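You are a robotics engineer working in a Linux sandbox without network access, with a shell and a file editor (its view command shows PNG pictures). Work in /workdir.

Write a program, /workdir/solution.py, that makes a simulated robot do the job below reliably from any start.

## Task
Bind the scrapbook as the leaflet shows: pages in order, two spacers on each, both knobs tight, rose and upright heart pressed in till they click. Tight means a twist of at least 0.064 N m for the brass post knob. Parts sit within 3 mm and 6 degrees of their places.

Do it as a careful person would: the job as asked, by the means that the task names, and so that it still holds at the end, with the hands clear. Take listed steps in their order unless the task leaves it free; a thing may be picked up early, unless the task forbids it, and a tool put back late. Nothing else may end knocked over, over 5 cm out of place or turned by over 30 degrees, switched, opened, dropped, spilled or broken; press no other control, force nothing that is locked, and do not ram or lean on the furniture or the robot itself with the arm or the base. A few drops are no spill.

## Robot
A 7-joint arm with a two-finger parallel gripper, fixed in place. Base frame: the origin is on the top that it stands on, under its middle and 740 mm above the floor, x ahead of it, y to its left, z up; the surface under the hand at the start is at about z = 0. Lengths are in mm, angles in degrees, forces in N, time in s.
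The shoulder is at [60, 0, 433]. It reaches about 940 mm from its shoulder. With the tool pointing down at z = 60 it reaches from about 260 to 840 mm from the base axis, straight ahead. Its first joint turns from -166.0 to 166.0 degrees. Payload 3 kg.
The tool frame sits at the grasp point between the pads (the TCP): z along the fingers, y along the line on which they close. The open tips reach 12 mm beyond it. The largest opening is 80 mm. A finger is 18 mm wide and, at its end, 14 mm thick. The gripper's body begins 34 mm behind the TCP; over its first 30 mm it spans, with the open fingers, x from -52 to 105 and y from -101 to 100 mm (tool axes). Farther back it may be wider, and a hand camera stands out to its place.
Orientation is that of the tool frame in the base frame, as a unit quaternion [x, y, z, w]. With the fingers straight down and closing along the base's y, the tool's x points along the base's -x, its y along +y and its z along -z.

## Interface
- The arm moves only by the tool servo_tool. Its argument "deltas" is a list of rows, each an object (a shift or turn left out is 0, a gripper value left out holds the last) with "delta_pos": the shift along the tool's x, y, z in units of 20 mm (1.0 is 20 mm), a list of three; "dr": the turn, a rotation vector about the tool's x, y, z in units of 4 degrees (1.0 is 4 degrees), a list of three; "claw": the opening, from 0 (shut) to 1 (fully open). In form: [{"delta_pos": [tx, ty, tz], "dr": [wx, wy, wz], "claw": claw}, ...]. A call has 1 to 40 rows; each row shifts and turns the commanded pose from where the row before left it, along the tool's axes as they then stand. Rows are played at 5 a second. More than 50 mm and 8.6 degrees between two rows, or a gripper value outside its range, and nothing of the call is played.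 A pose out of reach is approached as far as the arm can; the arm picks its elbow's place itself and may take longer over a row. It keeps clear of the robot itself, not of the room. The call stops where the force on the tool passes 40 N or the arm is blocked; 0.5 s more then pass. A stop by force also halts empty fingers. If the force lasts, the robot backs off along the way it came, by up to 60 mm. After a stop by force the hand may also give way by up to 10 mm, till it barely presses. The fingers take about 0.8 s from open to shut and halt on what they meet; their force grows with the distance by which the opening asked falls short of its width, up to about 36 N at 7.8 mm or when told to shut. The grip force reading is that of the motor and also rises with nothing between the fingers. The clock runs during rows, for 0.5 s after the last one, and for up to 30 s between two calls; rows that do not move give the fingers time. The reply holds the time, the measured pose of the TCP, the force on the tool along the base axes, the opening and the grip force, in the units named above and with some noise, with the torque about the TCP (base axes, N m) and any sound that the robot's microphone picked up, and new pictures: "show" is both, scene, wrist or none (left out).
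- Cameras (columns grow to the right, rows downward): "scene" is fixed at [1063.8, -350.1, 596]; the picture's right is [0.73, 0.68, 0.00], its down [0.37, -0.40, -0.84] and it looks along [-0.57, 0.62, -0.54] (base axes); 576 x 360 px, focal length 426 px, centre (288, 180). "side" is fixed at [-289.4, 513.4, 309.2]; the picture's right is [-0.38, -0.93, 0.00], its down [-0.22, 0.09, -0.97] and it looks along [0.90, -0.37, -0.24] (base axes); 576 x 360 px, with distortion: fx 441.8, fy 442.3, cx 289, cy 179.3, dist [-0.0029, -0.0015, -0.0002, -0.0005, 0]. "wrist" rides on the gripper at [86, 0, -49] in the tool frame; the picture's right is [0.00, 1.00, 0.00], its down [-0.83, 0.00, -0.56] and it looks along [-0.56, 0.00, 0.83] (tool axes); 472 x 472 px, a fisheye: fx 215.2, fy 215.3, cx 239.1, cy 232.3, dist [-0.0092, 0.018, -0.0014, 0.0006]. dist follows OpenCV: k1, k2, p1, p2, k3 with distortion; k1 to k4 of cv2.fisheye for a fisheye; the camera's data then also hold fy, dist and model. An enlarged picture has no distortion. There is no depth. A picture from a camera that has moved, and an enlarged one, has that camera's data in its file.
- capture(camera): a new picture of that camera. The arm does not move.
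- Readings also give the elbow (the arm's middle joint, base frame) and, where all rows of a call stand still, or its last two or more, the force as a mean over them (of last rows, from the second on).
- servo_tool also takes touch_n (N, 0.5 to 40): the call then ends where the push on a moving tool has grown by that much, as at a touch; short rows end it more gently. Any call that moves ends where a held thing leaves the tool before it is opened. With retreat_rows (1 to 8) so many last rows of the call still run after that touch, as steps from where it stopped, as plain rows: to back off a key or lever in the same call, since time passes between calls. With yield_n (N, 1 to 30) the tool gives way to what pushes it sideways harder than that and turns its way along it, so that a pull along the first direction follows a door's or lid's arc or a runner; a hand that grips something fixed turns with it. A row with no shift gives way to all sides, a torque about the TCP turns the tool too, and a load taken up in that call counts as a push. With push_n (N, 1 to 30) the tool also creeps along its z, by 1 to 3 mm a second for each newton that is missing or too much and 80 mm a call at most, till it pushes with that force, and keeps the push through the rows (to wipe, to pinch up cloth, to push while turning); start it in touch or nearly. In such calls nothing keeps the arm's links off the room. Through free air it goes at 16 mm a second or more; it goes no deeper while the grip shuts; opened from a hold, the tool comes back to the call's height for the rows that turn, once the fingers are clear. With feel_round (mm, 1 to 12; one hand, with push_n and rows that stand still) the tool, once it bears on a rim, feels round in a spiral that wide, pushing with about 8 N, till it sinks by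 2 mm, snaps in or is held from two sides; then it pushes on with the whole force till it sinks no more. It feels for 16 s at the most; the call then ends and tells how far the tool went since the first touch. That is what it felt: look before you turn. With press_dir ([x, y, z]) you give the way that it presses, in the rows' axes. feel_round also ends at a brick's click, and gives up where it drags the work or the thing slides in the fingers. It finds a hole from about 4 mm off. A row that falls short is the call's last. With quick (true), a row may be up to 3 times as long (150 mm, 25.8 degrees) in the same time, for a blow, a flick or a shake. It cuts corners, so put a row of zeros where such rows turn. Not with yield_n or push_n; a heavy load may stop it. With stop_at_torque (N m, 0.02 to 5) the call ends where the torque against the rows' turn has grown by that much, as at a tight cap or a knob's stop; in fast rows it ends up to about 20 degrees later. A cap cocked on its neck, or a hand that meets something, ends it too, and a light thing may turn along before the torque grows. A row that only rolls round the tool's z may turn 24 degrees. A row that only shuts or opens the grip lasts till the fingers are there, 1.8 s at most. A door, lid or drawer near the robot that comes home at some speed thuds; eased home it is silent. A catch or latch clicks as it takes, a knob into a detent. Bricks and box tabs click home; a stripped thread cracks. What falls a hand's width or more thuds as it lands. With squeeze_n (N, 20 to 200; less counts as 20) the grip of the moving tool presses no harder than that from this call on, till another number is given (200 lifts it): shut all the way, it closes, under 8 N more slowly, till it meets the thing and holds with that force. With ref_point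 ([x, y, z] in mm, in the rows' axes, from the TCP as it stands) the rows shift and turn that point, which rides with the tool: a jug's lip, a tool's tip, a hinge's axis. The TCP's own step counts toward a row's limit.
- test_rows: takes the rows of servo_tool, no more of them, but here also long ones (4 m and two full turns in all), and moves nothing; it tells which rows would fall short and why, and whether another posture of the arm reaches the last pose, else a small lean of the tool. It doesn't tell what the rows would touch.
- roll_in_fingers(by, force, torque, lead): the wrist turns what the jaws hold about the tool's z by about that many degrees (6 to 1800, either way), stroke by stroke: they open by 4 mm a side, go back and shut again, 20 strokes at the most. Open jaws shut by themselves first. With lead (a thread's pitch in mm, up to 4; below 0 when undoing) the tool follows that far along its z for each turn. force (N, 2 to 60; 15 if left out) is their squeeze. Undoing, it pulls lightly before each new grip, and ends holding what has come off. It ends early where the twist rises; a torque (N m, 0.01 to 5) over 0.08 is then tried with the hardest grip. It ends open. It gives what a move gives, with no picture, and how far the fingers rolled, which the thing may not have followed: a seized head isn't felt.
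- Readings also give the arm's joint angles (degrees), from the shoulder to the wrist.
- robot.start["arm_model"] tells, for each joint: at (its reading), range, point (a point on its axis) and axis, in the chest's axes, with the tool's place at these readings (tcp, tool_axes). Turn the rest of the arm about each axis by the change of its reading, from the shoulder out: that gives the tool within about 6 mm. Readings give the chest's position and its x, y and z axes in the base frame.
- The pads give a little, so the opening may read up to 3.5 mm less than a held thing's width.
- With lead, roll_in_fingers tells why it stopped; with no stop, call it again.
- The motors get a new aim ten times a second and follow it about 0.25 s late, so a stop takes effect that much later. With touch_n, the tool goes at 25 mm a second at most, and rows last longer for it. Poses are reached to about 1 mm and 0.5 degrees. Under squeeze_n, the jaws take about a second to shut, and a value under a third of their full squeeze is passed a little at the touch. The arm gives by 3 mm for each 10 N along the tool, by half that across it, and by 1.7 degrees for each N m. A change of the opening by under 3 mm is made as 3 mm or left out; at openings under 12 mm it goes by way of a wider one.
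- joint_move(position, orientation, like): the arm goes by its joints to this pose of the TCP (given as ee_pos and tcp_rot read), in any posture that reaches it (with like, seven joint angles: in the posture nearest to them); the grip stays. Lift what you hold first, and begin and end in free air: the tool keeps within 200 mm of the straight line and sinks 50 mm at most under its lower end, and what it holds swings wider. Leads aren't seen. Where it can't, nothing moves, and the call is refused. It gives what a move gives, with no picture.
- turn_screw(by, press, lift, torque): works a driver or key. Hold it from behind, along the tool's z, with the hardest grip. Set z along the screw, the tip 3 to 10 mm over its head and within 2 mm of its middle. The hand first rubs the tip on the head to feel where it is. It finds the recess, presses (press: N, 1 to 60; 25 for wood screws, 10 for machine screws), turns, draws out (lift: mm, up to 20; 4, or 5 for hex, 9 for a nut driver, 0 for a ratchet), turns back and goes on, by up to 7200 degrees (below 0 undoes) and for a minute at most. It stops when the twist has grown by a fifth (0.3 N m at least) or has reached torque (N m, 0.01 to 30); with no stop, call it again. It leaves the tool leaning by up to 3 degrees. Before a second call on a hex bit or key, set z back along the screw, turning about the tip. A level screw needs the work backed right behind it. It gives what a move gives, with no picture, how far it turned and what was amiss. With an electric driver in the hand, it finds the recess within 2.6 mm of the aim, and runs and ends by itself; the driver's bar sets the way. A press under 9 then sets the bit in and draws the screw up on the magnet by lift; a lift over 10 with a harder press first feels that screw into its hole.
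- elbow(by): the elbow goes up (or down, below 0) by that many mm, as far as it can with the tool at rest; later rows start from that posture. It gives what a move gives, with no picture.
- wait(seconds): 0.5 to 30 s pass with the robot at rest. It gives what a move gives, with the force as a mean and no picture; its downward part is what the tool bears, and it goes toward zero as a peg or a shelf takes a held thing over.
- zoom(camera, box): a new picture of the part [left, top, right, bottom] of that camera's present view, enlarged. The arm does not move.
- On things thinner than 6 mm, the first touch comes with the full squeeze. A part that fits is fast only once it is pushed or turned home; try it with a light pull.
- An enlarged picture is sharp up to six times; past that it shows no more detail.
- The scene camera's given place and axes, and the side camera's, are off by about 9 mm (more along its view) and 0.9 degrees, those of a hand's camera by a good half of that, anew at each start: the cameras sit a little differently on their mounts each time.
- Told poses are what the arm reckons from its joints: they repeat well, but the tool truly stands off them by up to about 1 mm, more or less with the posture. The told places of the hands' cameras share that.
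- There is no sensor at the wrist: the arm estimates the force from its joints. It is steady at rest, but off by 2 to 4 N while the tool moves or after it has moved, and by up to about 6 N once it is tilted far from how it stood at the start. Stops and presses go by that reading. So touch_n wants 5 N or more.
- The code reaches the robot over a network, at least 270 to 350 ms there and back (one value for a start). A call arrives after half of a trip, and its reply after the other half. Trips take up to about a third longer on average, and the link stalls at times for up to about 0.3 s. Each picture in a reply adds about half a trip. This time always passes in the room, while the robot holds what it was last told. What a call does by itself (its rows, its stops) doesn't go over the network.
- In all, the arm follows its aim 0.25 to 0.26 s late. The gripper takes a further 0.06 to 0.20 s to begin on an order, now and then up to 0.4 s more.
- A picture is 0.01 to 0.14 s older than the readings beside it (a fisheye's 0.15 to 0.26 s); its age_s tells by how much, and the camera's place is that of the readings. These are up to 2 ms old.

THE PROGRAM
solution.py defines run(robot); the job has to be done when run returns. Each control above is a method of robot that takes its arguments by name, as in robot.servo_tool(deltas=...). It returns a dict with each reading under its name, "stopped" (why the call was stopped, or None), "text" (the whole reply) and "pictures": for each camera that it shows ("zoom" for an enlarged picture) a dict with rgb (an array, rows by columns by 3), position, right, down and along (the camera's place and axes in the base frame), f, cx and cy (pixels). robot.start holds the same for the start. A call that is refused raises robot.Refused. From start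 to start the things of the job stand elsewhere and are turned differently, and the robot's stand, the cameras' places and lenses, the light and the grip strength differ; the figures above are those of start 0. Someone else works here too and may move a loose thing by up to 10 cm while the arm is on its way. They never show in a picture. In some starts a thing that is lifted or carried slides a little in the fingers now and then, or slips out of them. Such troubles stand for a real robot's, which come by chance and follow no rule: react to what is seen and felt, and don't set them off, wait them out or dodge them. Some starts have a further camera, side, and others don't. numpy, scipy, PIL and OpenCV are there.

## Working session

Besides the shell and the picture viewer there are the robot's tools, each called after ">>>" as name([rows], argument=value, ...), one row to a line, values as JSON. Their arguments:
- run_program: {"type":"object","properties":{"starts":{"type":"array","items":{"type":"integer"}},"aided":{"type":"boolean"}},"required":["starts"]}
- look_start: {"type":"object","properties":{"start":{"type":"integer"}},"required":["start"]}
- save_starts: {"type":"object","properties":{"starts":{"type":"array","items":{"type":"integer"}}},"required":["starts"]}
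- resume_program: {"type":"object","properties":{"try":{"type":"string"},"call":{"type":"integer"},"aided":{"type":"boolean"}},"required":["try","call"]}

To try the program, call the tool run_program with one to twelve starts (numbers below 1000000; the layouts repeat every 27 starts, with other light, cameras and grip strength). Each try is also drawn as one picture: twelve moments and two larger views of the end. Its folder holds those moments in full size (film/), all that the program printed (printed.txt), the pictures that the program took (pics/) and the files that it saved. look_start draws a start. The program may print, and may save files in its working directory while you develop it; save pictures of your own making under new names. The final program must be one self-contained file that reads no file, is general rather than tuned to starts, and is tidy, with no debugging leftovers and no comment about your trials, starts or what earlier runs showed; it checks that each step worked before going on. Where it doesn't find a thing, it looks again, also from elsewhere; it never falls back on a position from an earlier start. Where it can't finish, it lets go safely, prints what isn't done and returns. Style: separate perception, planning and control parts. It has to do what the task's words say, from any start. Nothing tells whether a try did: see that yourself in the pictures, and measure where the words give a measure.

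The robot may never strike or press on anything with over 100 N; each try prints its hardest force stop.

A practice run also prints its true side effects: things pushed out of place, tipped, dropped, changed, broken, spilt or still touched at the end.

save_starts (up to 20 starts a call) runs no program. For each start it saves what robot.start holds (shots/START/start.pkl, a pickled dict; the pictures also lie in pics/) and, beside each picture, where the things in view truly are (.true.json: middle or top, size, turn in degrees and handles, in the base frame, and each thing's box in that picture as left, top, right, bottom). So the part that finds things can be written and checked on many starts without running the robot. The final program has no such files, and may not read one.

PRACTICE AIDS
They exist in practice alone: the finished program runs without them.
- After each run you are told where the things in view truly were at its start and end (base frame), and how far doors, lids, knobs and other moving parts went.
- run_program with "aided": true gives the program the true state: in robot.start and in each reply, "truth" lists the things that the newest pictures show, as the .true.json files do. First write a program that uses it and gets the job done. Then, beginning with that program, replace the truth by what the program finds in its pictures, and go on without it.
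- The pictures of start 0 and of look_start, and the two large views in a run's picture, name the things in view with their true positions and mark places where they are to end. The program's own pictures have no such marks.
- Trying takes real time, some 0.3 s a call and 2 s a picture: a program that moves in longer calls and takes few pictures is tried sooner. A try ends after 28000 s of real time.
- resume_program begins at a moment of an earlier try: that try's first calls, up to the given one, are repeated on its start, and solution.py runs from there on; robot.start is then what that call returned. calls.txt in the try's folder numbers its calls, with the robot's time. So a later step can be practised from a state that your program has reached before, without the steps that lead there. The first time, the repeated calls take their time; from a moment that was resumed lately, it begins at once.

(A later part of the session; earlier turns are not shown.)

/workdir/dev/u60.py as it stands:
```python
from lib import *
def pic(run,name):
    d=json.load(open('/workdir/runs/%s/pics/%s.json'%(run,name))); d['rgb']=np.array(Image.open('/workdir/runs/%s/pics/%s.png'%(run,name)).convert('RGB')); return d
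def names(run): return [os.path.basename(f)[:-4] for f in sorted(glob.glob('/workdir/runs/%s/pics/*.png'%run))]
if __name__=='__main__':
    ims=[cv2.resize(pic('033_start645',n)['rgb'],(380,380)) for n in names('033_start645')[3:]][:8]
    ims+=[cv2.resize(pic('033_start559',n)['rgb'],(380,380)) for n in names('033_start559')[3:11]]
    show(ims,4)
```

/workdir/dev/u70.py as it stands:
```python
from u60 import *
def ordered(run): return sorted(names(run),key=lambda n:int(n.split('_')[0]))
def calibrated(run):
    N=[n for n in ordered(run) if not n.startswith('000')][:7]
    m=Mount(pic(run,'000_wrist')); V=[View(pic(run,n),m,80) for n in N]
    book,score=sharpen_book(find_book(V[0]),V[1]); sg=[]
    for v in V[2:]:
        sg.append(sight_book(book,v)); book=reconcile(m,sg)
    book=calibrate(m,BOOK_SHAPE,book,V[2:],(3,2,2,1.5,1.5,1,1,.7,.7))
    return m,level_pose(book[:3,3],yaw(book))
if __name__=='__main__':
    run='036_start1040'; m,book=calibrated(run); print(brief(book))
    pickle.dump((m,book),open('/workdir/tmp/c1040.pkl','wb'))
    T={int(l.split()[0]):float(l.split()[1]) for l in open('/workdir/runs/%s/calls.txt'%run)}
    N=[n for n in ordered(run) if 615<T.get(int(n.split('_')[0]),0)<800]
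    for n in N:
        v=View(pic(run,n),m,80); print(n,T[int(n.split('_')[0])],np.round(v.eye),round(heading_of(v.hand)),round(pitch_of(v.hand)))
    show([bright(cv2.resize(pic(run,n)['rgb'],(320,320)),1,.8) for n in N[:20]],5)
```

>>> run_program(starts=[1201,1230,1259,1288,1317,1346,1375,1404,1433,1462,1491,1520], aided=false)

```text
start 1201: the program ran to its end; ended at 1329 s after 755 calls; force stops 0; side effects: none; picture: runs/038_start1201/film.png
truly, at the start (base frame, mm): pink album page middle [155.0, 396.0, 16.0], turned 42.0 degrees; pearl spacer middle [421.0, 169.0, 15.0], turned 105.0 degrees; pearl spacer middle [519.0, 123.0, 4.0], turned 84.0 degrees; green album page middle [788.0, 152.0, 15.0], turned 157.0 degrees; pearl spacer middle [306.0, 315.0, 15.0], turned 13.0 degrees; pearl spacer middle [340.0, 422.0, 15.0], turned -108.0 degrees; yellow album page middle [214.0, 233.0, 16.0], turned 0.0 degrees; pearl spacer middle [372.0, 423.0, 15.0], turned 0.0 degrees; pearl spacer middle [442.0, 323.0, 15.0], turned -100.0 degrees; blue album page middle [747.0, 397.0, 16.0], turned 175.0 degrees; pearl spacer middle [363.0, 291.0, 15.0], turned -104.0 degrees; pearl spacer middle [324.0, 272.0, 15.0], turned 60.0 degrees; front cover middle [472.0, 395.0, 17.0], turned 0.0 degrees; brass post knob middle [726.0, 317.0, 19.0], turned 135.0 degrees; brass post knob middle [598.0, 260.0, 19.0], turned 0.0 degrees; red paper rose middle [599.0, 325.0, 28.0], turned 0.0 degrees
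truly, at the end (base frame, mm): pink album page middle [477.0, 244.0, 28.0], turned 0.0 degrees; pearl spacer middle [423.0, 217.0, 29.0], turned 135.0 degrees; pearl spacer middle [423.0, 217.0, 50.0], turned 98.0 degrees; green album page middle [477.0, 244.0, 39.0], turned -1.0 degrees; pearl spacer middle [422.0, 216.0, 61.0], turned -9.0 degrees; pearl spacer middle [423.0, 272.0, 61.0], turned -126.0 degrees; yellow album page middle [477.0, 244.0, 49.0], turned -1.0 degrees; pearl spacer middle [423.0, 273.0, 29.0], turned -17.0 degrees; pearl spacer middle [423.0, 272.0, 40.0], turned -111.0 degrees; blue album page middle [477.0, 244.0, 60.0], turned -1.0 degrees; pearl spacer middle [423.0, 272.0, 50.0], turned -118.0 degrees; pearl spacer middle [423.0, 216.0, 40.0], turned 53.0 degrees; front cover middle [471.0, 244.0, 71.0], turned 0.0 degrees; brass post knob middle [423.0, 216.0, 77.0], turned 152.0 degrees; brass post knob middle [422.0, 272.0, 77.0], turned -15.0 degrees; red paper rose middle [483.0, 232.0, 81.0], turned 0.0 degrees
green page: the green page is not where it was
The scrapbook is bound.

start 1230: the program ran to its end; ended at 1450 s after 791 calls; force stops 0; side effects: none; picture: runs/038_start1230/film.png
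truly, at the start (base frame, mm): pink album page middle [776.0, 265.0, 16.0], turned -135.0 degrees; pearl spacer middle [533.0, 368.0, 4.0], turned 69.0 degrees; pearl spacer middle [411.0, 227.0, 4.0], turned 112.0 degrees; green album page middle [285.0, -56.0, 16.0], turned -146.0 degrees; pearl spacer middle [650.0, 264.0, 15.0], turned 179.0 degrees; pearl spacer middle [605.0, 223.0, 15.0], turned -135.0 degrees; yellow album page middle [685.0, 356.0, 16.0], turned -135.0 degrees; pearl spacer middle [762.0, 157.0, 15.0], turned -35.0 degrees; pearl spacer middle [436.0, 110.0, 15.0], turned 23.0 degrees; blue album page middle [372.0, -181.0, 16.0], turned 47.0 degrees; pearl spacer middle [626.0, 289.0, 15.0], turned 44.0 degrees; pearl spacer middle [676.0, 153.0, 15.0], turned -135.0 degrees; front cover middle [604.0, 39.0, 17.0], turned -133.0 degrees; brass post knob middle [394.0, 104.0, 19.0], turned -135.0 degrees; brass post knob middle [433.0, 65.0, 19.0], turned -135.0 degrees; red paper rose middle [486.0, 47.0, 23.0], turned 134.0 degrees
truly, at the end (base frame, mm): pink album page middle [508.0, 161.0, 28.0], turned -135.0 degrees; pearl spacer middle [567.0, 180.0, 61.0], turned 45.0 degrees; pearl spacer middle [527.0, 219.0, 61.0], turned 95.0 degrees; green album page middle [508.0, 161.0, 39.0], turned -135.0 degrees; pearl spacer middle [527.0, 220.0, 40.0], turned -175.0 degrees; pearl spacer middle [566.0, 180.0, 50.0], turned -138.0 degrees; yellow album page middle [508.0, 161.0, 49.0], turned -135.0 degrees; pearl spacer middle [566.0, 179.0, 29.0], turned -22.0 degrees; pearl spacer middle [527.0, 219.0, 29.0], turned 24.0 degrees; blue album page middle [508.0, 162.0, 60.0], turned -135.0 degrees; pearl spacer middle [527.0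, 219.0, 50.0], turned 43.0 degrees; pearl spacer middle [566.0, 180.0, 40.0], turned -138.0 degrees; front cover middle [512.0, 165.0, 71.0], turned -135.0 degrees; brass post knob middle [527.0, 220.0, 77.0], turned -133.0 degrees; brass post knob middle [566.0, 180.0, 77.0], turned -103.0 degrees; red paper rose middle [495.0, 166.0, 81.0], turned 149.0 degrees
blue page: stopped in row 4: the held thing left the tool; the commanded pose is now the measured one
lower knob: stopped in row 5: the held thing left the tool; the commanded pose is now the measured one
The scrapbook is bound.

start 1259: the program ran to its end; ended at 1377 s after 750 calls; force stops 0; side effects: none; picture: runs/038_start1259/film.png
truly, at the start (base frame, mm): pink album page middle [214.0, 311.0, 16.0], turned 0.0 degrees; pearl spacer middle [490.0, 82.0, 4.0], turned 48.0 degrees; pearl spacer middle [442.0, 60.0, 4.0], turned 96.0 degrees; green album page middle [782.0, 132.0, 16.0], turned 5.0 degrees; pearl spacer middle [379.0, 210.0, 15.0], turned 106.0 degrees; pearl spacer middle [392.0, 391.0, 7.0], turned 159.0 degrees; yellow album page middle [214.0, 183.0, 16.0], turned 0.0 degrees; pearl spacer middle [318.0, 270.0, 15.0], turned 0.0 degrees; pearl spacer middle [363.0, 315.0, 15.0], turned 39.0 degrees; blue album page middle [814.0, 343.0, 16.0], turned 112.0 degrees; pearl spacer middle [151.0, 390.0, 4.0], turned -178.0 degrees; pearl spacer middle [341.0, 378.0, 15.0], turned -47.0 degrees; front cover middle [470.0, 321.0, 17.0], turned 0.0 degrees; brass post knob middle [582.0, 125.0, 19.0], turned 40.0 degrees; brass post knob middle [598.0, 210.0, 19.0], turned 0.0 degrees; red paper rose middle [608.0, 264.0, 24.0], turned 176.0 degrees
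truly, at the end (base frame, mm): pink album page middle [476.0, 195.0, 28.0], turned 1.0 degrees; pearl spacer middle [422.0, 222.0, 61.0], turned 70.0 degrees; pearl spacer middle [421.0, 167.0, 50.0], turned 113.0 degrees; green album page middle [476.0, 194.0, 39.0], turned 0.0 degrees; pearl spacer middle [422.0, 222.0, 40.0], turned 101.0 degrees; pearl spacer middle [421.0, 166.0, 61.0], turned -137.0 degrees; yellow album page middle [476.0, 194.0, 49.0], turned 0.0 degrees; pearl spacer middle [422.0, 223.0, 50.0], turned -22.0 degrees; pearl spacer middle [422.0, 166.0, 40.0], turned 23.0 degrees; blue album page middle [476.0, 194.0, 60.0], turned 0.0 degrees; pearl spacer middle [422.0, 166.0, 29.0], turned 123.0 degrees; pearl spacer middle [422.0, 222.0, 29.0], turned -67.0 degrees; front cover middle [470.0, 193.0, 71.0], turned -1.0 degrees; brass post knob middle [422.0, 166.0, 77.0], turned 102.0 degrees; brass post knob middle [422.0, 222.0, 77.0], turned 6.0 degrees; red paper rose middle [481.0, 181.0, 81.0], turned 136.0 degrees
heart: stopped in row 7: the held thing left the tool; the commanded pose is now the measured one
The scrapbook is bound.

start 1288: the program ran to its end; ended at 1315 s after 722 calls; force stops 0; side effects: none; picture: runs/038_start1288/film.png
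truly, at the start (base frame, mm): pink album page middle [244.0, 338.0, 16.0], turned 179.0 degrees; pearl spacer middle [623.0, 122.0, 4.0], turned 61.0 degrees; pearl spacer middle [476.0, 130.0, 4.0], turned 29.0 degrees; green album page middle [796.0, 149.0, 15.0], turned 44.0 degrees; pearl spacer middle [452.0, 324.0, 15.0], turned 163.0 degrees; pearl spacer middle [354.0, 259.0, 15.0], turned -130.0 degrees; yellow album page middle [264.0, 233.0, 16.0], turned 0.0 degrees; pearl spacer middle [360.0, 303.0, 15.0], turned -10.0 degrees; pearl spacer middle [454.0, 363.0, 15.0], turned 7.0 degrees; blue album page middle [806.0, 359.0, 16.0], turned 89.0 degrees; pearl spacer middle [223.0, 421.0, 15.0], turned 28.0 degrees; pearl spacer middle [451.0, 426.0, 15.0], turned -46.0 degrees; front cover middle [549.0, 359.0, 17.0], turned -177.0 degrees; brass post knob middle [642.0, 184.0, 19.0], turned -157.0 degrees; brass post knob middle [623.0, 238.0, 19.0], turned 85.0 degrees; red paper rose middle [649.0, 325.0, 28.0], turned 0.0 degrees
truly, at the end (base frame, mm): pink album page middle [526.0, 244.0, 28.0], turned 0.0 degrees; pearl spacer middle [473.0, 272.0, 61.0], turned 90.0 degrees; pearl spacer middle [473.0, 217.0, 61.0], turned 37.0 degrees; green album page middle [526.0, 245.0, 39.0], turned 0.0 degrees; pearl spacer middle [472.0, 216.0, 29.0], turned 148.0 degrees; pearl spacer middle [473.0, 272.0, 50.0], turned -140.0 degrees; yellow album page middle [527.0, 245.0, 49.0], turned 0.0 degrees; pearl spacer middle [473.0, 217.0, 50.0], turned -31.0 degrees; pearl spacer middle [472.0, 217.0, 40.0], turned -9.0 degrees; blue album page middle [527.0, 244.0, 60.0], turned -1.0 degrees; pearl spacer middle [473.0, 272.0, 40.0], turned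 -9.0 degrees; pearl spacer middle [473.0, 273.0, 29.0], turned -58.0 degrees; front cover middle [521.0, 246.0, 71.0], turned 1.0 degrees; brass post knob middle [473.0, 273.0, 77.0], turned -136.0 degrees; brass post knob middle [473.0, 217.0, 77.0], turned 75.0 degrees; red paper rose middle [533.0, 234.0, 81.0], turned 2.0 degrees
upper spacer on the yellow page: the spacer is not where it was
The scrapbook is bound.

start 1317: the program ran to its end; ended at 1488 s after 827 calls; force stops 2, the hardest at 40 N; side effects: none; picture: runs/038_start1317/film.png
truly, at the start (base frame, mm): pink album page middle [243.0, 222.0, 16.0], turned -98.0 degrees; pearl spacer middle [356.0, -119.0, 4.0], turned -94.0 degrees; pearl spacer middle [446.0, 13.0, 15.0], turned -54.0 degrees; green album page middle [799.0, 108.0, 16.0], turned -2.0 degrees; pearl spacer middle [324.0, 288.0, 4.0], turned -61.0 degrees; pearl spacer middle [387.0, 279.0, 15.0], turned -15.0 degrees; yellow album page middle [264.0, 83.0, 16.0], turned 0.0 degrees; pearl spacer middle [387.0, 106.0, 15.0], turned -76.0 degrees; pearl spacer middle [608.0, 219.0, 15.0], turned -54.0 degrees; blue album page middle [842.0, 251.0, 16.0], turned -158.0 degrees; pearl spacer middle [425.0, 96.0, 15.0], turned 25.0 degrees; pearl spacer middle [414.0, 220.0, 15.0], turned 0.0 degrees; front cover middle [520.0, 221.0, 17.0], turned 0.0 degrees; brass post knob middle [648.0, 55.0, 19.0], turned 0.0 degrees; brass post knob middle [648.0, 110.0, 19.0], turned 0.0 degrees; red paper rose middle [667.0, 171.0, 22.0], turned -124.0 degrees
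truly, at the end (base frame, mm): pink album page middle [526.0, 94.0, 28.0], turned -1.0 degrees; pearl spacer middle [472.0, 66.0, 61.0], turned -29.0 degrees; pearl spacer middle [472.0, 66.0, 40.0], turned -39.0 degrees; green album page middle [527.0, 94.0, 39.0], turned 0.0 degrees; pearl spacer middle [472.0, 123.0, 50.0], turned -90.0 degrees; pearl spacer middle [473.0, 123.0, 29.0], turned -44.0 degrees; yellow album page middle [526.0, 94.0, 49.0], turned 0.0 degrees; pearl spacer middle [472.0, 67.0, 29.0], turned -85.0 degrees; pearl spacer middle [473.0, 123.0, 40.0], turned -54.0 degrees; blue album page middle [526.0, 94.0, 60.0], turned -1.0 degrees; pearl spacer middle [473.0, 122.0, 61.0], turned 25.0 degrees; pearl spacer middle [472.0, 66.0, 50.0], turned -30.0 degrees; front cover middle [521.0, 94.0, 71.0], turned 0.0 degrees; brass post knob middle [472.0, 123.0, 77.0], turned -28.0 degrees; brass post knob middle [472.0, 67.0, 77.0], turned -61.0 degrees; red paper rose middle [532.0, 82.0, 81.0], turned -180.0 degrees
lower spacer on the green page: the fingers did not close on the spacer
blue page: stopped in row 11: the held thing left the tool; the commanded pose is now the measured one
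The scrapbook is bound.

start 1346: the program ran to its end; ended at 1619 s after 919 calls; force stops 0; side effects: none; picture: runs/038_start1346/film.png
truly, at the start (base frame, mm): pink album page middle [218.0, 325.0, 16.0], turned 104.0 degrees; pearl spacer middle [374.0, 90.0, 15.0], turned 95.0 degrees; pearl spacer middle [410.0, 89.0, 15.0], turned -163.0 degrees; green album page middle [783.0, 85.0, 16.0], turned 68.0 degrees; pearl spacer middle [368.0, 170.0, 15.0], turned 0.0 degrees; pearl spacer middle [414.0, 170.0, 15.0], turned 0.0 degrees; yellow album page middle [264.0, 133.0, 16.0], turned 0.0 degrees; pearl spacer middle [364.0, 309.0, 15.0], turned 8.0 degrees; pearl spacer middle [322.0, 340.0, 4.0], turned -7.0 degrees; blue album page middle [765.0, 287.0, 16.0], turned -164.0 degrees; pearl spacer middle [417.0, 252.0, 15.0], turned -2.0 degrees; pearl spacer middle [423.0, 326.0, 15.0], turned -140.0 degrees; front cover middle [520.0, 271.0, 17.0], turned 0.0 degrees; brass post knob middle [648.0, 105.0, 19.0], turned 0.0 degrees; brass post knob middle [648.0, 160.0, 19.0], turned 0.0 degrees; red paper rose middle [649.0, 225.0, 28.0], turned 0.0 degrees
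truly, at the end (base frame, mm): pink album page middle [526.0, 144.0, 28.0], turned 0.0 degrees; pearl spacer middle [473.0, 116.0, 50.0], turned 89.0 degrees; pearl spacer middle [472.0, 117.0, 61.0], turned -160.0 degrees; green album page middle [526.0, 144.0, 39.0], turned 0.0 degrees; pearl spacer middle [472.0, 116.0, 29.0], turned -16.0 degrees; pearl spacer middle [472.0, 116.0, 40.0], turned -11.0 degrees; yellow album page middle [527.0, 145.0, 49.0], turned 0.0 degrees; pearl spacer middle [472.0, 172.0, 50.0], turned -11.0 degrees; blue album page middle [526.0, 144.0, 60.0], turned 0.0 degrees; pearl spacer middle [473.0, 172.0, 61.0], turned -20.0 degrees; pearl spacer middle [472.0, 172.0, 40.0], turned -149.0 degrees; front cover middle [520.0, 144.0, 71.0], turned -1.0 degrees; brass post knob middle [472.0, 173.0, 77.0], turned -14.0 degrees; brass post knob middle [472.0, 117.0, 77.0], turned 15.0 degrees; red paper rose middle [533.0, 131.0, 81.0], turned -56.0 degrees; heart charm middle [533.0, 164.0, 77.0], turned -1.0 degrees
blue page: stopped in row 27: the held thing left the tool; the commanded pose is now the measured one
heart: stopped in row 4: the held thing left the tool; the commanded pose is now the measured one
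heart: stopped in row 10: the held thing left the tool; the commanded pose is now the measured one
The scrapbook is bound.

start 1375: the program ran to its end; ended at 1651 s after 991 calls; force stops 0; side effects: none; picture: runs/038_start1375/film.png
truly, at the start (base frame, mm): pink album page middle [261.0, -214.0, 16.0], turned -90.0 degrees; pearl spacer middle [-36.0, -289.0, 4.0], turned -62.0 degrees; pearl spacer middle [51.0, -329.0, 7.0], turned -92.0 degrees; green album page middle [60.0, -742.0, 16.0], turned 178.0 degrees; pearl spacer middle [261.0, -382.0, 15.0], turned -111.0 degrees; pearl spacer middle [339.0, -283.0, 7.0], turned 93.0 degrees; yellow album page middle [133.0, -214.0, 16.0], turned -90.0 degrees; pearl spacer middle [162.0, -370.0, 15.0], turned -159.0 degrees; pearl spacer middle [216.0, -318.0, 15.0], turned -10.0 degrees; blue album page middle [339.0, -789.0, 15.0], turned 81.0 degrees; pearl spacer middle [250.0, -345.0, 15.0], turned 147.0 degrees; pearl spacer middle [339.0, -179.0, 4.0], turned 89.0 degrees; front cover middle [271.0, -470.0, 17.0], turned -90.0 degrees; brass post knob middle [102.0, -583.0, 19.0], turned -174.0 degrees; brass post knob middle [25.0, -591.0, 8.0], turned -17.0 degrees; red paper rose middle [211.0, -592.0, 23.0], turned -19.0 degrees
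truly, at the end (base frame, mm): pink album page middle [146.0, -477.0, 28.0], turned -89.0 degrees; green album page middle [145.0, -477.0, 39.0], turned -90.0 degrees; pearl spacer middle [117.0, -422.0, 50.0], turned -128.0 degrees; pearl spacer middle [173.0, -422.0, 61.0], turned 70.0 degrees; yellow album page middle [145.0, -477.0, 49.0], turned -91.0 degrees; pearl spacer middle [173.0, -422.0, 29.0], turned -160.0 degrees; pearl spacer middle [117.0, -423.0, 29.0], turned -24.0 degrees; blue album page middle [146.0, -477.0, 60.0], turned -90.0 degrees; pearl spacer middle [173.0, -423.0, 40.0], turned 110.0 degrees; pearl spacer middle [118.0, -422.0, 40.0], turned 40.0 degrees; front cover middle [146.0, -470.0, 71.0], turned -89.0 degrees; brass post knob middle [173.0, -422.0, 77.0], turned -158.0 degrees; brass post knob middle [117.0, -422.0, 77.0], turned 128.0 degrees; red paper rose middle [135.0, -482.0, 81.0], turned -13.0 degrees; heart charm middle [167.0, -482.0, 77.0], turned -93.0 degrees; back cover middle [146.0, -470.0, 45.0], turned -90.0 degrees
lower spacer on the pink page: no way was found to take the spacer
lower spacer on the blue page: stopped in row 7: the held thing left the tool; the commanded pose is now the measured one
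The scrapbook is bound.

start 1404: the program ran to its end; ended at 1256 s after 713 calls; force stops 0; side effects: none; picture: runs/038_start1404/film.png
truly, at the start (base frame, mm): pink album page middle [184.0, 375.0, 16.0], turned 109.0 degrees; pearl spacer middle [546.0, 82.0, 4.0], turned -26.0 degrees; pearl spacer middle [342.0, 73.0, 4.0], turned 50.0 degrees; green album page middle [786.0, 102.0, 15.0], turned 143.0 degrees; pearl spacer middle [370.0, 258.0, 15.0], turned -76.0 degrees; pearl spacer middle [323.0, 210.0, 15.0], turned -155.0 degrees; yellow album page middle [222.0, 204.0, 16.0], turned 80.0 degrees; pearl spacer middle [559.0, 198.0, 15.0], turned 175.0 degrees; pearl spacer middle [558.0, 361.0, 15.0], turned -22.0 degrees; blue album page middle [737.0, 321.0, 16.0], turned -115.0 degrees; pearl spacer middle [277.0, 306.0, 15.0], turned -29.0 degrees; pearl spacer middle [350.0, 298.0, 15.0], turned 125.0 degrees; front cover middle [470.0, 321.0, 17.0], turned 0.0 degrees; brass post knob middle [582.0, 154.0, 19.0], turned 63.0 degrees; brass post knob middle [598.0, 210.0, 19.0], turned 0.0 degrees; red paper rose middle [578.0, 263.0, 23.0], turned -24.0 degrees
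truly, at the end (base frame, mm): pink album page middle [476.0, 195.0, 28.0], turned 0.0 degrees; pearl spacer middle [422.0, 168.0, 61.0], turned -7.0 degrees; pearl spacer middle [423.0, 223.0, 61.0], turned 71.0 degrees; green album page middle [476.0, 196.0, 39.0], turned 0.0 degrees; pearl spacer middle [422.0, 224.0, 50.0], turned -87.0 degrees; pearl spacer middle [423.0, 224.0, 40.0], turned -156.0 degrees; yellow album page middle [476.0, 196.0, 49.0], turned 1.0 degrees; pearl spacer middle [422.0, 167.0, 50.0], turned -178.0 degrees; pearl spacer middle [422.0, 224.0, 29.0], turned 33.0 degrees; blue album page middle [476.0, 196.0, 60.0], turned 0.0 degrees; pearl spacer middle [422.0, 168.0, 29.0], turned -64.0 degrees; front cover middle [470.0, 197.0, 71.0], turned 1.0 degrees; brass post knob middle [422.0, 167.0, 77.0], turned 71.0 degrees; brass post knob middle [422.0, 223.0, 77.0], turned 4.0 degrees; red paper rose middle [483.0, 185.0, 81.0], turned 34.0 degrees; heart charm middle [482.0, 217.0, 77.0], turned 1.0 degrees
The scrapbook is bound.

start 1433: the program ran to its end; ended at 1212 s after 685 calls; force stops 0; side effects: none; picture: runs/038_start1433/film.png
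truly, at the start (base frame, mm): pink album page middle [844.0, 308.0, 16.0], turned -124.0 degrees; pearl spacer middle [407.0, 190.0, 8.0], turned 167.0 degrees; pearl spacer middle [451.0, 272.0, 4.0], turned 46.0 degrees; green album page middle [319.0, 21.0, 16.0], turned -21.0 degrees; pearl spacer middle [638.0, 256.0, 15.0], turned -135.0 degrees; pearl spacer middle [605.0, 223.0, 15.0], turned -135.0 degrees; yellow album page middle [685.0, 356.0, 16.0], turned -135.0 degrees; pearl spacer middle [673.0, 221.0, 15.0], turned -135.0 degrees; pearl spacer middle [733.0, 213.0, 15.0], turned 160.0 degrees; blue album page middle [389.0, -193.0, 16.0], turned 75.0 degrees; pearl spacer middle [696.0, 161.0, 15.0], turned -85.0 degrees; pearl spacer middle [750.0, 151.0, 15.0], turned -29.0 degrees; front cover middle [602.0, 77.0, 17.0], turned -135.0 degrees; brass post knob middle [398.0, 118.0, 19.0], turned -91.0 degrees; brass post knob middle [433.0, 65.0, 19.0], turned -135.0 degrees; red paper rose middle [479.0, 18.0, 28.0], turned -135.0 degrees
truly, at the end (base frame, mm): pink album page middle [509.0, 162.0, 28.0], turned -135.0 degrees; green album page middle [509.0, 162.0, 39.0], turned -135.0 degrees; yellow album page middle [509.0, 162.0, 49.0], turned -135.0 degrees; blue album page middle [509.0, 162.0, 60.0], turned -135.0 degrees; front cover middle [514.0, 167.0, 71.0], turned -135.0 degrees; brass post knob middle [528.0, 220.0, 77.0], turned 128.0 degrees; brass post knob middle [567.0, 180.0, 77.0], turned -127.0 degrees; red paper rose middle [497.0, 166.0, 81.0], turned -90.0 degrees; heart charm middle [519.0, 144.0, 77.0], turned -135.0 degrees; back cover middle [513.0, 166.0, 45.0], turned -135.0 degrees; brown project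 board middle [548.0, 131.0, 12.0], turned -135.0 degrees; scrapbook leaflet middle [735.0, -56.0, 133.0], turned -135.0 degrees
The scrapbook is bound.

start 1462: the program ran to its end; ended at 1284 s after 699 calls; force stops 0; side effects: none; picture: runs/038_start1462/film.png
truly, at the start (base frame, mm): pink album page middle [314.0, 311.0, 16.0], turned 0.0 degrees; pearl spacer middle [419.0, 73.0, 4.0], turned 103.0 degrees; pearl spacer middle [545.0, 63.0, 4.0], turned -49.0 degrees; green album page middle [868.0, 141.0, 16.0], turned -2.0 degrees; pearl spacer middle [413.0, 232.0, 15.0], turned -67.0 degrees; pearl spacer middle [661.0, 224.0, 15.0], turned 129.0 degrees; yellow album page middle [314.0, 183.0, 16.0], turned 0.0 degrees; pearl spacer middle [449.0, 340.0, 15.0], turned 26.0 degrees; pearl spacer middle [447.0, 203.0, 15.0], turned 22.0 degrees; blue album page middle [831.0, 320.0, 16.0], turned -83.0 degrees; pearl spacer middle [329.0, 398.0, 4.0], turned -44.0 degrees; front cover middle [570.0, 321.0, 17.0], turned 0.0 degrees; brass post knob middle [698.0, 155.0, 19.0], turned 0.0 degrees; brass post knob middle [698.0, 210.0, 19.0], turned 0.0 degrees; red paper rose middle [699.0, 275.0, 28.0], turned 0.0 degrees; heart charm middle [684.0, 321.0, 18.0], turned -167.0 degrees
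truly, at the end (base frame, mm): pink album page middle [577.0, 194.0, 28.0], turned -1.0 degrees; pearl spacer middle [523.0, 167.0, 61.0], turned 115.0 degrees; pearl spacer middle [523.0, 167.0, 40.0], turned -46.0 degrees; green album page middle [577.0, 195.0, 39.0], turned 0.0 degrees; pearl spacer middle [523.0, 222.0, 50.0], turned -68.0 degrees; pearl spacer middle [523.0, 222.0, 40.0], turned 129.0 degrees; yellow album page middle [577.0, 195.0, 49.0], turned 0.0 degrees; pearl spacer middle [523.0, 166.0, 29.0], turned 9.0 degrees; pearl spacer middle [523.0, 222.0, 29.0], turned 24.0 degrees; blue album page middle [577.0, 194.0, 60.0], turned 0.0 degrees; pearl spacer middle [523.0, 222.0, 61.0], turned -75.0 degrees; front cover middle [571.0, 195.0, 71.0], turned 0.0 degrees; brass post knob middle [523.0, 223.0, 77.0], turned 5.0 degrees; brass post knob middle [522.0, 167.0, 77.0], turned 5.0 degrees; red paper rose middle [584.0, 183.0, 81.0], turned -44.0 degrees; heart charm middle [583.0, 215.0, 77.0], turned 0.0 degrees
lower spacer on the green page: the spacer is not where it was
The scrapbook is bound.

start 1491: the program ran to its end; ended at 1195 s after 702 calls; force stops 0; side effects: none; picture: runs/038_start1491/film.png
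truly, at the start (base frame, mm): pink album page middle [-5.0, 339.0, 16.0], turned 55.0 degrees; pearl spacer middle [264.0, 281.0, 15.0], turned 99.0 degrees; pearl spacer middle [341.0, 312.0, 4.0], turned 126.0 degrees; green album page middle [531.0, 494.0, 12.0], turned 36.0 degrees; pearl spacer middle [131.0, 453.0, 15.0], turned -44.0 degrees; pearl spacer middle [76.0, 440.0, 15.0], turned 174.0 degrees; yellow album page middle [163.0, 281.0, 16.0], turned 45.0 degrees; pearl spacer middle [193.0, 415.0, 15.0], turned 80.0 degrees; pearl spacer middle [84.0, 306.0, 15.0], turned 139.0 degrees; blue album page middle [445.0, 698.0, 16.0], turned 18.0 degrees; pearl spacer middle [158.0, 373.0, 15.0], turned 81.0 degrees; pearl spacer middle [172.0, 484.0, 15.0], turned 45.0 degrees; front cover middle [247.0, 559.0, 17.0], turned 45.0 degrees; brass post knob middle [446.0, 542.0, 19.0], turned -22.0 degrees; brass post knob middle [403.0, 583.0, 19.0], turned -9.0 degrees; red paper rose middle [370.0, 618.0, 28.0], turned 45.0 degrees
truly, at the end (base frame, mm): pink album page middle [340.0, 475.0, 28.0], turned 45.0 degrees; pearl spacer middle [281.0, 456.0, 40.0], turned 111.0 degrees; pearl spacer middle [322.0, 416.0, 61.0], turned 144.0 degrees; green album page middle [340.0, 474.0, 39.0], turned 44.0 degrees; pearl spacer middle [282.0, 456.0, 61.0], turned -64.0 degrees; pearl spacer middle [282.0, 456.0, 29.0], turned 156.0 degrees; yellow album page middle [339.0, 475.0, 49.0], turned 45.0 degrees; pearl spacer middle [281.0, 456.0, 50.0], turned 70.0 degrees; pearl spacer middle [321.0, 416.0, 40.0], turned 99.0 degrees; blue album page middle [340.0, 474.0, 60.0], turned 44.0 degrees; pearl spacer middle [321.0, 416.0, 29.0], turned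 68.0 degrees; pearl spacer middle [321.0, 416.0, 50.0], turned 34.0 degrees; front cover middle [334.0, 471.0, 71.0], turned 46.0 degrees; brass post knob middle [282.0, 456.0, 77.0], turned -49.0 degrees; brass post knob middle [321.0, 417.0, 77.0], turned -15.0 degrees; red paper rose middle [352.0, 472.0, 81.0], turned 48.0 degrees
green page: the fingers did not close on the green page
The scrapbook is bound.

start 1520: the program ran to its end; ended at 1401 s after 783 calls; force stops 0; side effects: none; picture: runs/038_start1520/film.png
truly, at the start (base frame, mm): pink album page middle [838.0, 255.0, 16.0], turned -72.0 degrees; pearl spacer middle [541.0, 436.0, 4.0], turned -141.0 degrees; pearl spacer middle [379.0, 192.0, 4.0], turned -70.0 degrees; green album page middle [258.0, -45.0, 16.0], turned 93.0 degrees; pearl spacer middle [630.0, 241.0, 15.0], turned 63.0 degrees; pearl spacer middle [605.0, 223.0, 15.0], turned -135.0 degrees; yellow album page middle [685.0, 356.0, 16.0], turned -135.0 degrees; pearl spacer middle [622.0, 178.0, 15.0], turned -49.0 degrees; pearl spacer middle [709.0, 197.0, 15.0], turned -167.0 degrees; blue album page middle [366.0, -183.0, 14.0], turned -49.0 degrees; pearl spacer middle [730.0, 124.0, 15.0], turned -123.0 degrees; pearl spacer middle [741.0, 213.0, 15.0], turned 15.0 degrees; front cover middle [602.0, 77.0, 17.0], turned -135.0 degrees; brass post knob middle [394.0, 104.0, 19.0], turned -135.0 degrees; brass post knob middle [441.0, 95.0, 19.0], turned -16.0 degrees; red paper rose middle [479.0, 18.0, 28.0], turned -135.0 degrees
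truly, at the end (base frame, mm): pink album page middle [509.0, 161.0, 28.0], turned -135.0 degrees; pearl spacer middle [527.0, 219.0, 61.0], turned -158.0 degrees; green album page middle [508.0, 162.0, 39.0], turned -136.0 degrees; yellow album page middle [508.0, 161.0, 49.0], turned -135.0 degrees; blue album page middle [508.0, 161.0, 60.0], turned -135.0 degrees; front cover middle [513.0, 165.0, 71.0], turned -134.0 degrees; brass post knob middle [527.0, 219.0, 77.0], turned -133.0 degrees; brass post knob middle [566.0, 180.0, 77.0], turned 2.0 degrees; red paper rose middle [496.0, 164.0, 81.0], turned -119.0 degrees; heart charm middle [519.0, 142.0, 77.0], turned -135.0 degrees; back cover middle [513.0, 165.0, 45.0], turned -135.0 degrees; brown project board middle [548.0, 131.0, 12.0], turned -135.0 degrees; scrapbook leaflet middle [726.0, -68.0, 133.0], turned -137.0 degrees
The scrapbook is bound.
```

```bash
cd /workdir; cmp solution.py tmp/final_3.py && echo same; cat dev/u69.py; ls runs | tail -15; ls runs/038_start1201 runs/038_start1201/film; ls runs/038_start1201/pics | tail -8
```

```text
same
from u60 import *
ims=[]
for s in (811,840,868,896,925,954,982,1011,1040,1069,1100,1133):
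    run='036_start%d'%s; N=[n for n in names(run)]
    N.sort(key=lambda n:int(n.split('_')[0]))
    im=bright(cv2.resize(pic(run,N[-2])['rgb'],(400,400)),1,0.8); cv2.putText(im,str(s),(4,18),0,.6,(0,0,255),2); ims.append(im)
show(ims,4)
036_start954
036_start982
037_start1040
038_start1201
038_start1230
038_start1259
038_start1288
038_start1317
038_start1346
038_start1375
038_start1404
038_start1433
038_start1462
038_start1491
038_start1520
runs/038_start1201:
calls.txt
film
film.png
pics
printed.txt
solution.py

runs/038_start1201/film:
00_0s.png
01_39s.png
02_96s.png
03_137s.png
04_189s.png
05_265s.png
06_410s.png
07_565s.png
08_696s.png
09_883s.png
10_1148s.png
11_1329s.png
799_zoom.json
799_zoom.png
802_zoom.json
802_zoom.png
809_zoom.json
809_zoom.png
812_zoom.json
812_zoom.png
```

```bash
cd /workdir/dev; sed -e "s/036_start/038_start/" -e "s/(811,840,868,896,925,954,982,1011,1040,1069,1100,1133)/(1201,1230,1259,1288,1317,1346,1375,1404,1433,1462,1491,1520)/" u69.py > u70.py; timeout 120 python u70.py; grep -n "def show" -A8 *.py | head -30; ls -lt /workdir/tmp | head -4; cd /workdir; for s in 1201 1230 1259 1288 1317 1346 1375 1404 1433 1462 1491 1520; do cmp runs/038_start$s/solution.py solution.py; done; echo; grep -n -i "stop" runs/038_start1317/calls.txt | grep -v stop_at | head -20; head -5 runs/038_start1317/calls.txt
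```

```text
data.py:12:def show(ims,cols,name='a'):
data.py-13-    ims=[np.dstack([i]*3) if i.ndim==2 else i for i in ims]
data.py-14-    h=max(i.shape[0] for i in ims); w=max(i.shape[1] for i in ims)
data.py-15-    rows=-(-len(ims)//cols); o=np.zeros((rows*h,cols*w,3),np.uint8)
data.py-16-    for k,i in enumerate(ims): o[k//cols*h:k//cols*h+i.shape[0],k%cols*w:k%cols*w+i.shape[1]]=i
data.py-17-    Image.fromarray(o).save('/workdir/tmp/%s.png'%name)
--
geo.py:35:def show(ims,cols):
geo.py-36-    h=max(i.shape[0] for i in ims); w=max(i.shape[1] for i in ims)
geo.py-37-    rows=-(-len(ims)//cols); o=np.zeros((rows*h,cols*w,3),np.uint8)
geo.py-38-    for k,i in enumerate(ims): o[k//cols*h:k//cols*h+i.shape[0],k%cols*w:k%cols*w+i.shape[1]]=i
geo.py-39-    Image.fromarray(o).save('/workdir/tmp/a.png')
total 106384
-rw-r--r-- 1 agent agent  2396876 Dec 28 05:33 a.png
-rw-r--r-- 1 agent agent   115774 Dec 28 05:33 all.py
-rw-r--r-- 1 agent agent   115774 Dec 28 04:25 final_3.py

1 2.1 s servo_tool
2 2.5 s test_rows
3 5.1 s servo_tool
4 5.4 s capture
5 8.3 s zoom
```

View /workdir/tmp/a.png

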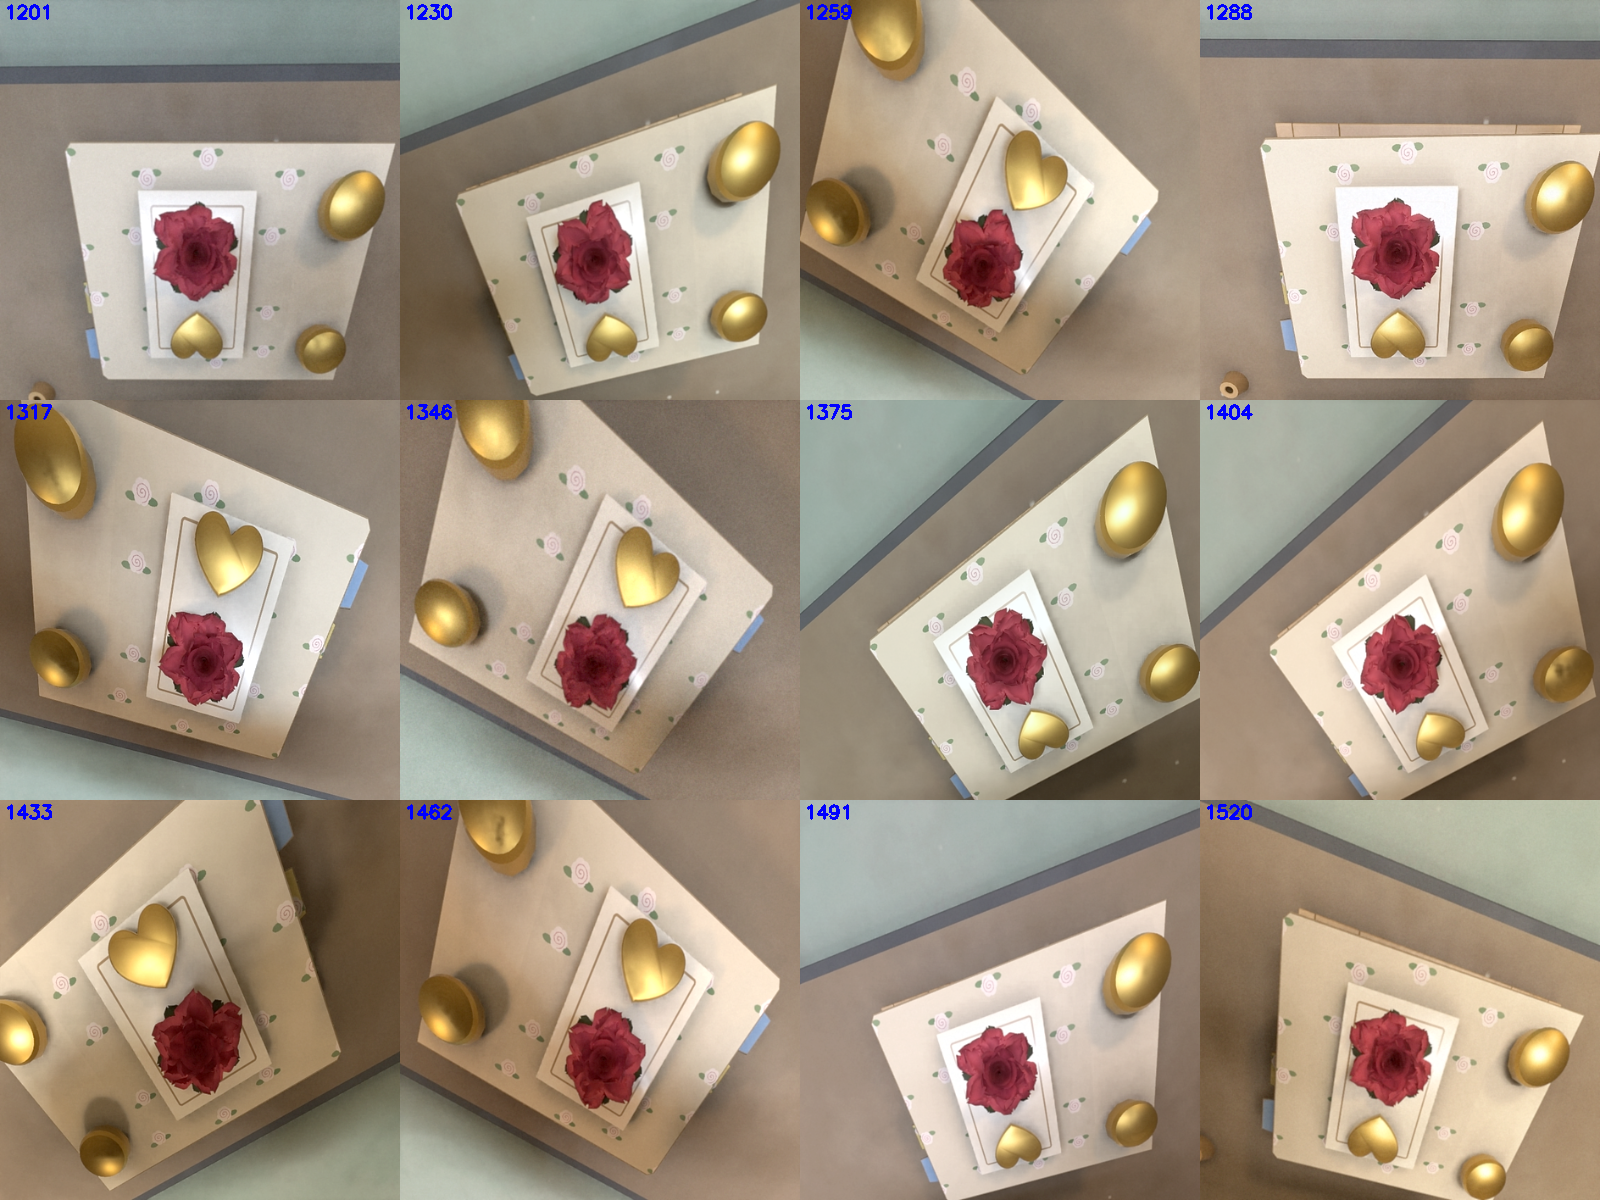

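```bash
cd /workdir; for s in 1201 1230 1259 1288 1317 1346 1375 1404 1433 1462 1491 1520; do echo "== $s"; cat runs/038_start$s/printed.txt; done; grep -n "def tighten" -A45 solution.py | head -90; grep -n "0\.14\|TIGHT" solution.py
```

```text
== 1201
green page: the green page is not where it was
The scrapbook is bound.
== 1230
blue page: stopped in row 4: the held thing left the tool; the commanded pose is now the measured one
lower knob: stopped in row 5: the held thing left the tool; the commanded pose is now the measured one
The scrapbook is bound.
== 1259
heart: stopped in row 7: the held thing left the tool; the commanded pose is now the measured one
The scrapbook is bound.
== 1288
upper spacer on the yellow page: the spacer is not where it was
The scrapbook is bound.
== 1317
lower spacer on the green page: the fingers did not close on the spacer
blue page: stopped in row 11: the held thing left the tool; the commanded pose is now the measured one
The scrapbook is bound.
== 1346
blue page: stopped in row 27: the held thing left the tool; the commanded pose is now the measured one
heart: stopped in row 4: the held thing left the tool; the commanded pose is now the measured one
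heart: stopped in row 10: the held thing left the tool; the commanded pose is now the measured one
The scrapbook is bound.
== 1375
lower spacer on the pink page: no way was found to take the spacer
lower spacer on the blue page: stopped in row 7: the held thing left the tool; the commanded pose is now the measured one
The scrapbook is bound.
== 1404
The scrapbook is bound.
== 1433
The scrapbook is bound.
== 1462
lower spacer on the green page: the spacer is not where it was
The scrapbook is bound.
== 1491
green page: the fingers did not close on the green page
The scrapbook is bound.
== 1520
The scrapbook is bound.
2279:    def tighten(self):
2280-        """Screws the knob between the fingers down till it is tight."""
2281-        self.held = None
2282-        self.fast = any(self.arm.roll(1800, KNOB_TORQUE) for _ in range(5))
2283-        self.arm.lift(25)
2284-
2285-    def inspect(self):
2286-        """Looks for the step's part at its seat; gives its pose there, or None."""
2287-        kind, middle = self.step.kind, apply(self.seat, self.step.kind.middle)
2288-        if kind in CHARMS:
2289-            views = self.look_twice(middle, False)
2290-            place, _ = find_on_seat(kind, self.seat, views)
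2291-            return place if is_there(kind, place, views) else None
2292-        radius, distance = (80, 150) if kind.sheet else (kind.radius + 16, 128)
2293-        for turn, pitch in ((0, round(pitch_of(self.arm.aim))), (70, 0), (-140, 15)):
2294-            view = self.look(middle, radius, 38, distance, heading_of(self.arm.aim) + turn, pitch)
2295-            place, score = find_on_seat(kind, self.seat, [view])
2296-            if score > (0.41 if kind is SPACER else 0.6):
2297-                if not kind.sheet or sheet_by_colour(place, [view]) is kind:
2298-                    return place
2299-        return None
2300-
2301-    def drive_home(self, thing):
2302-        """Sees to a part that is on its post or in its socket, but not yet as it should be."""
2303-        kind, askew = thing.kind, wrap(yaw(self.seat) - yaw(thing.place))
2304-        self.delivered = True
2305-        if kind is KNOB:
2306-            self.straddle(thing, 6)
2307-            if self.fast:  # it went tight before it was down, so it starts afresh
2308-                self.arm.roll(-900, 2 * KNOB_TORQUE)
2309-            self.tighten()
2310-        elif kind is HEART and abs(askew) > 3:
2311-            self.straddle(thing, 10)
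2312-            self.arm.set_opening(0, squeeze_n=kind.squeeze)
2313-            about = pose(at=thing.place[:3, 3])
2314-            straight = about @ pose(spin(UP, askew)) @ np.linalg.inv(about) @ self.arm.aim
2315-            self.arm.follow(line(self.arm.aim, straight, 5, 2))
2316-            self.arm.settle(straight)
2317-            self.let_go()
2318-        elif kind in CHARMS:
2319-            self.press(thing)
2320-        else:
2321-            self.scene.loose.append(thing)
2322-            self.update_room()
2323-            self.delivered = False
2324-
1794:KNOB_TORQUE = 0.14
```

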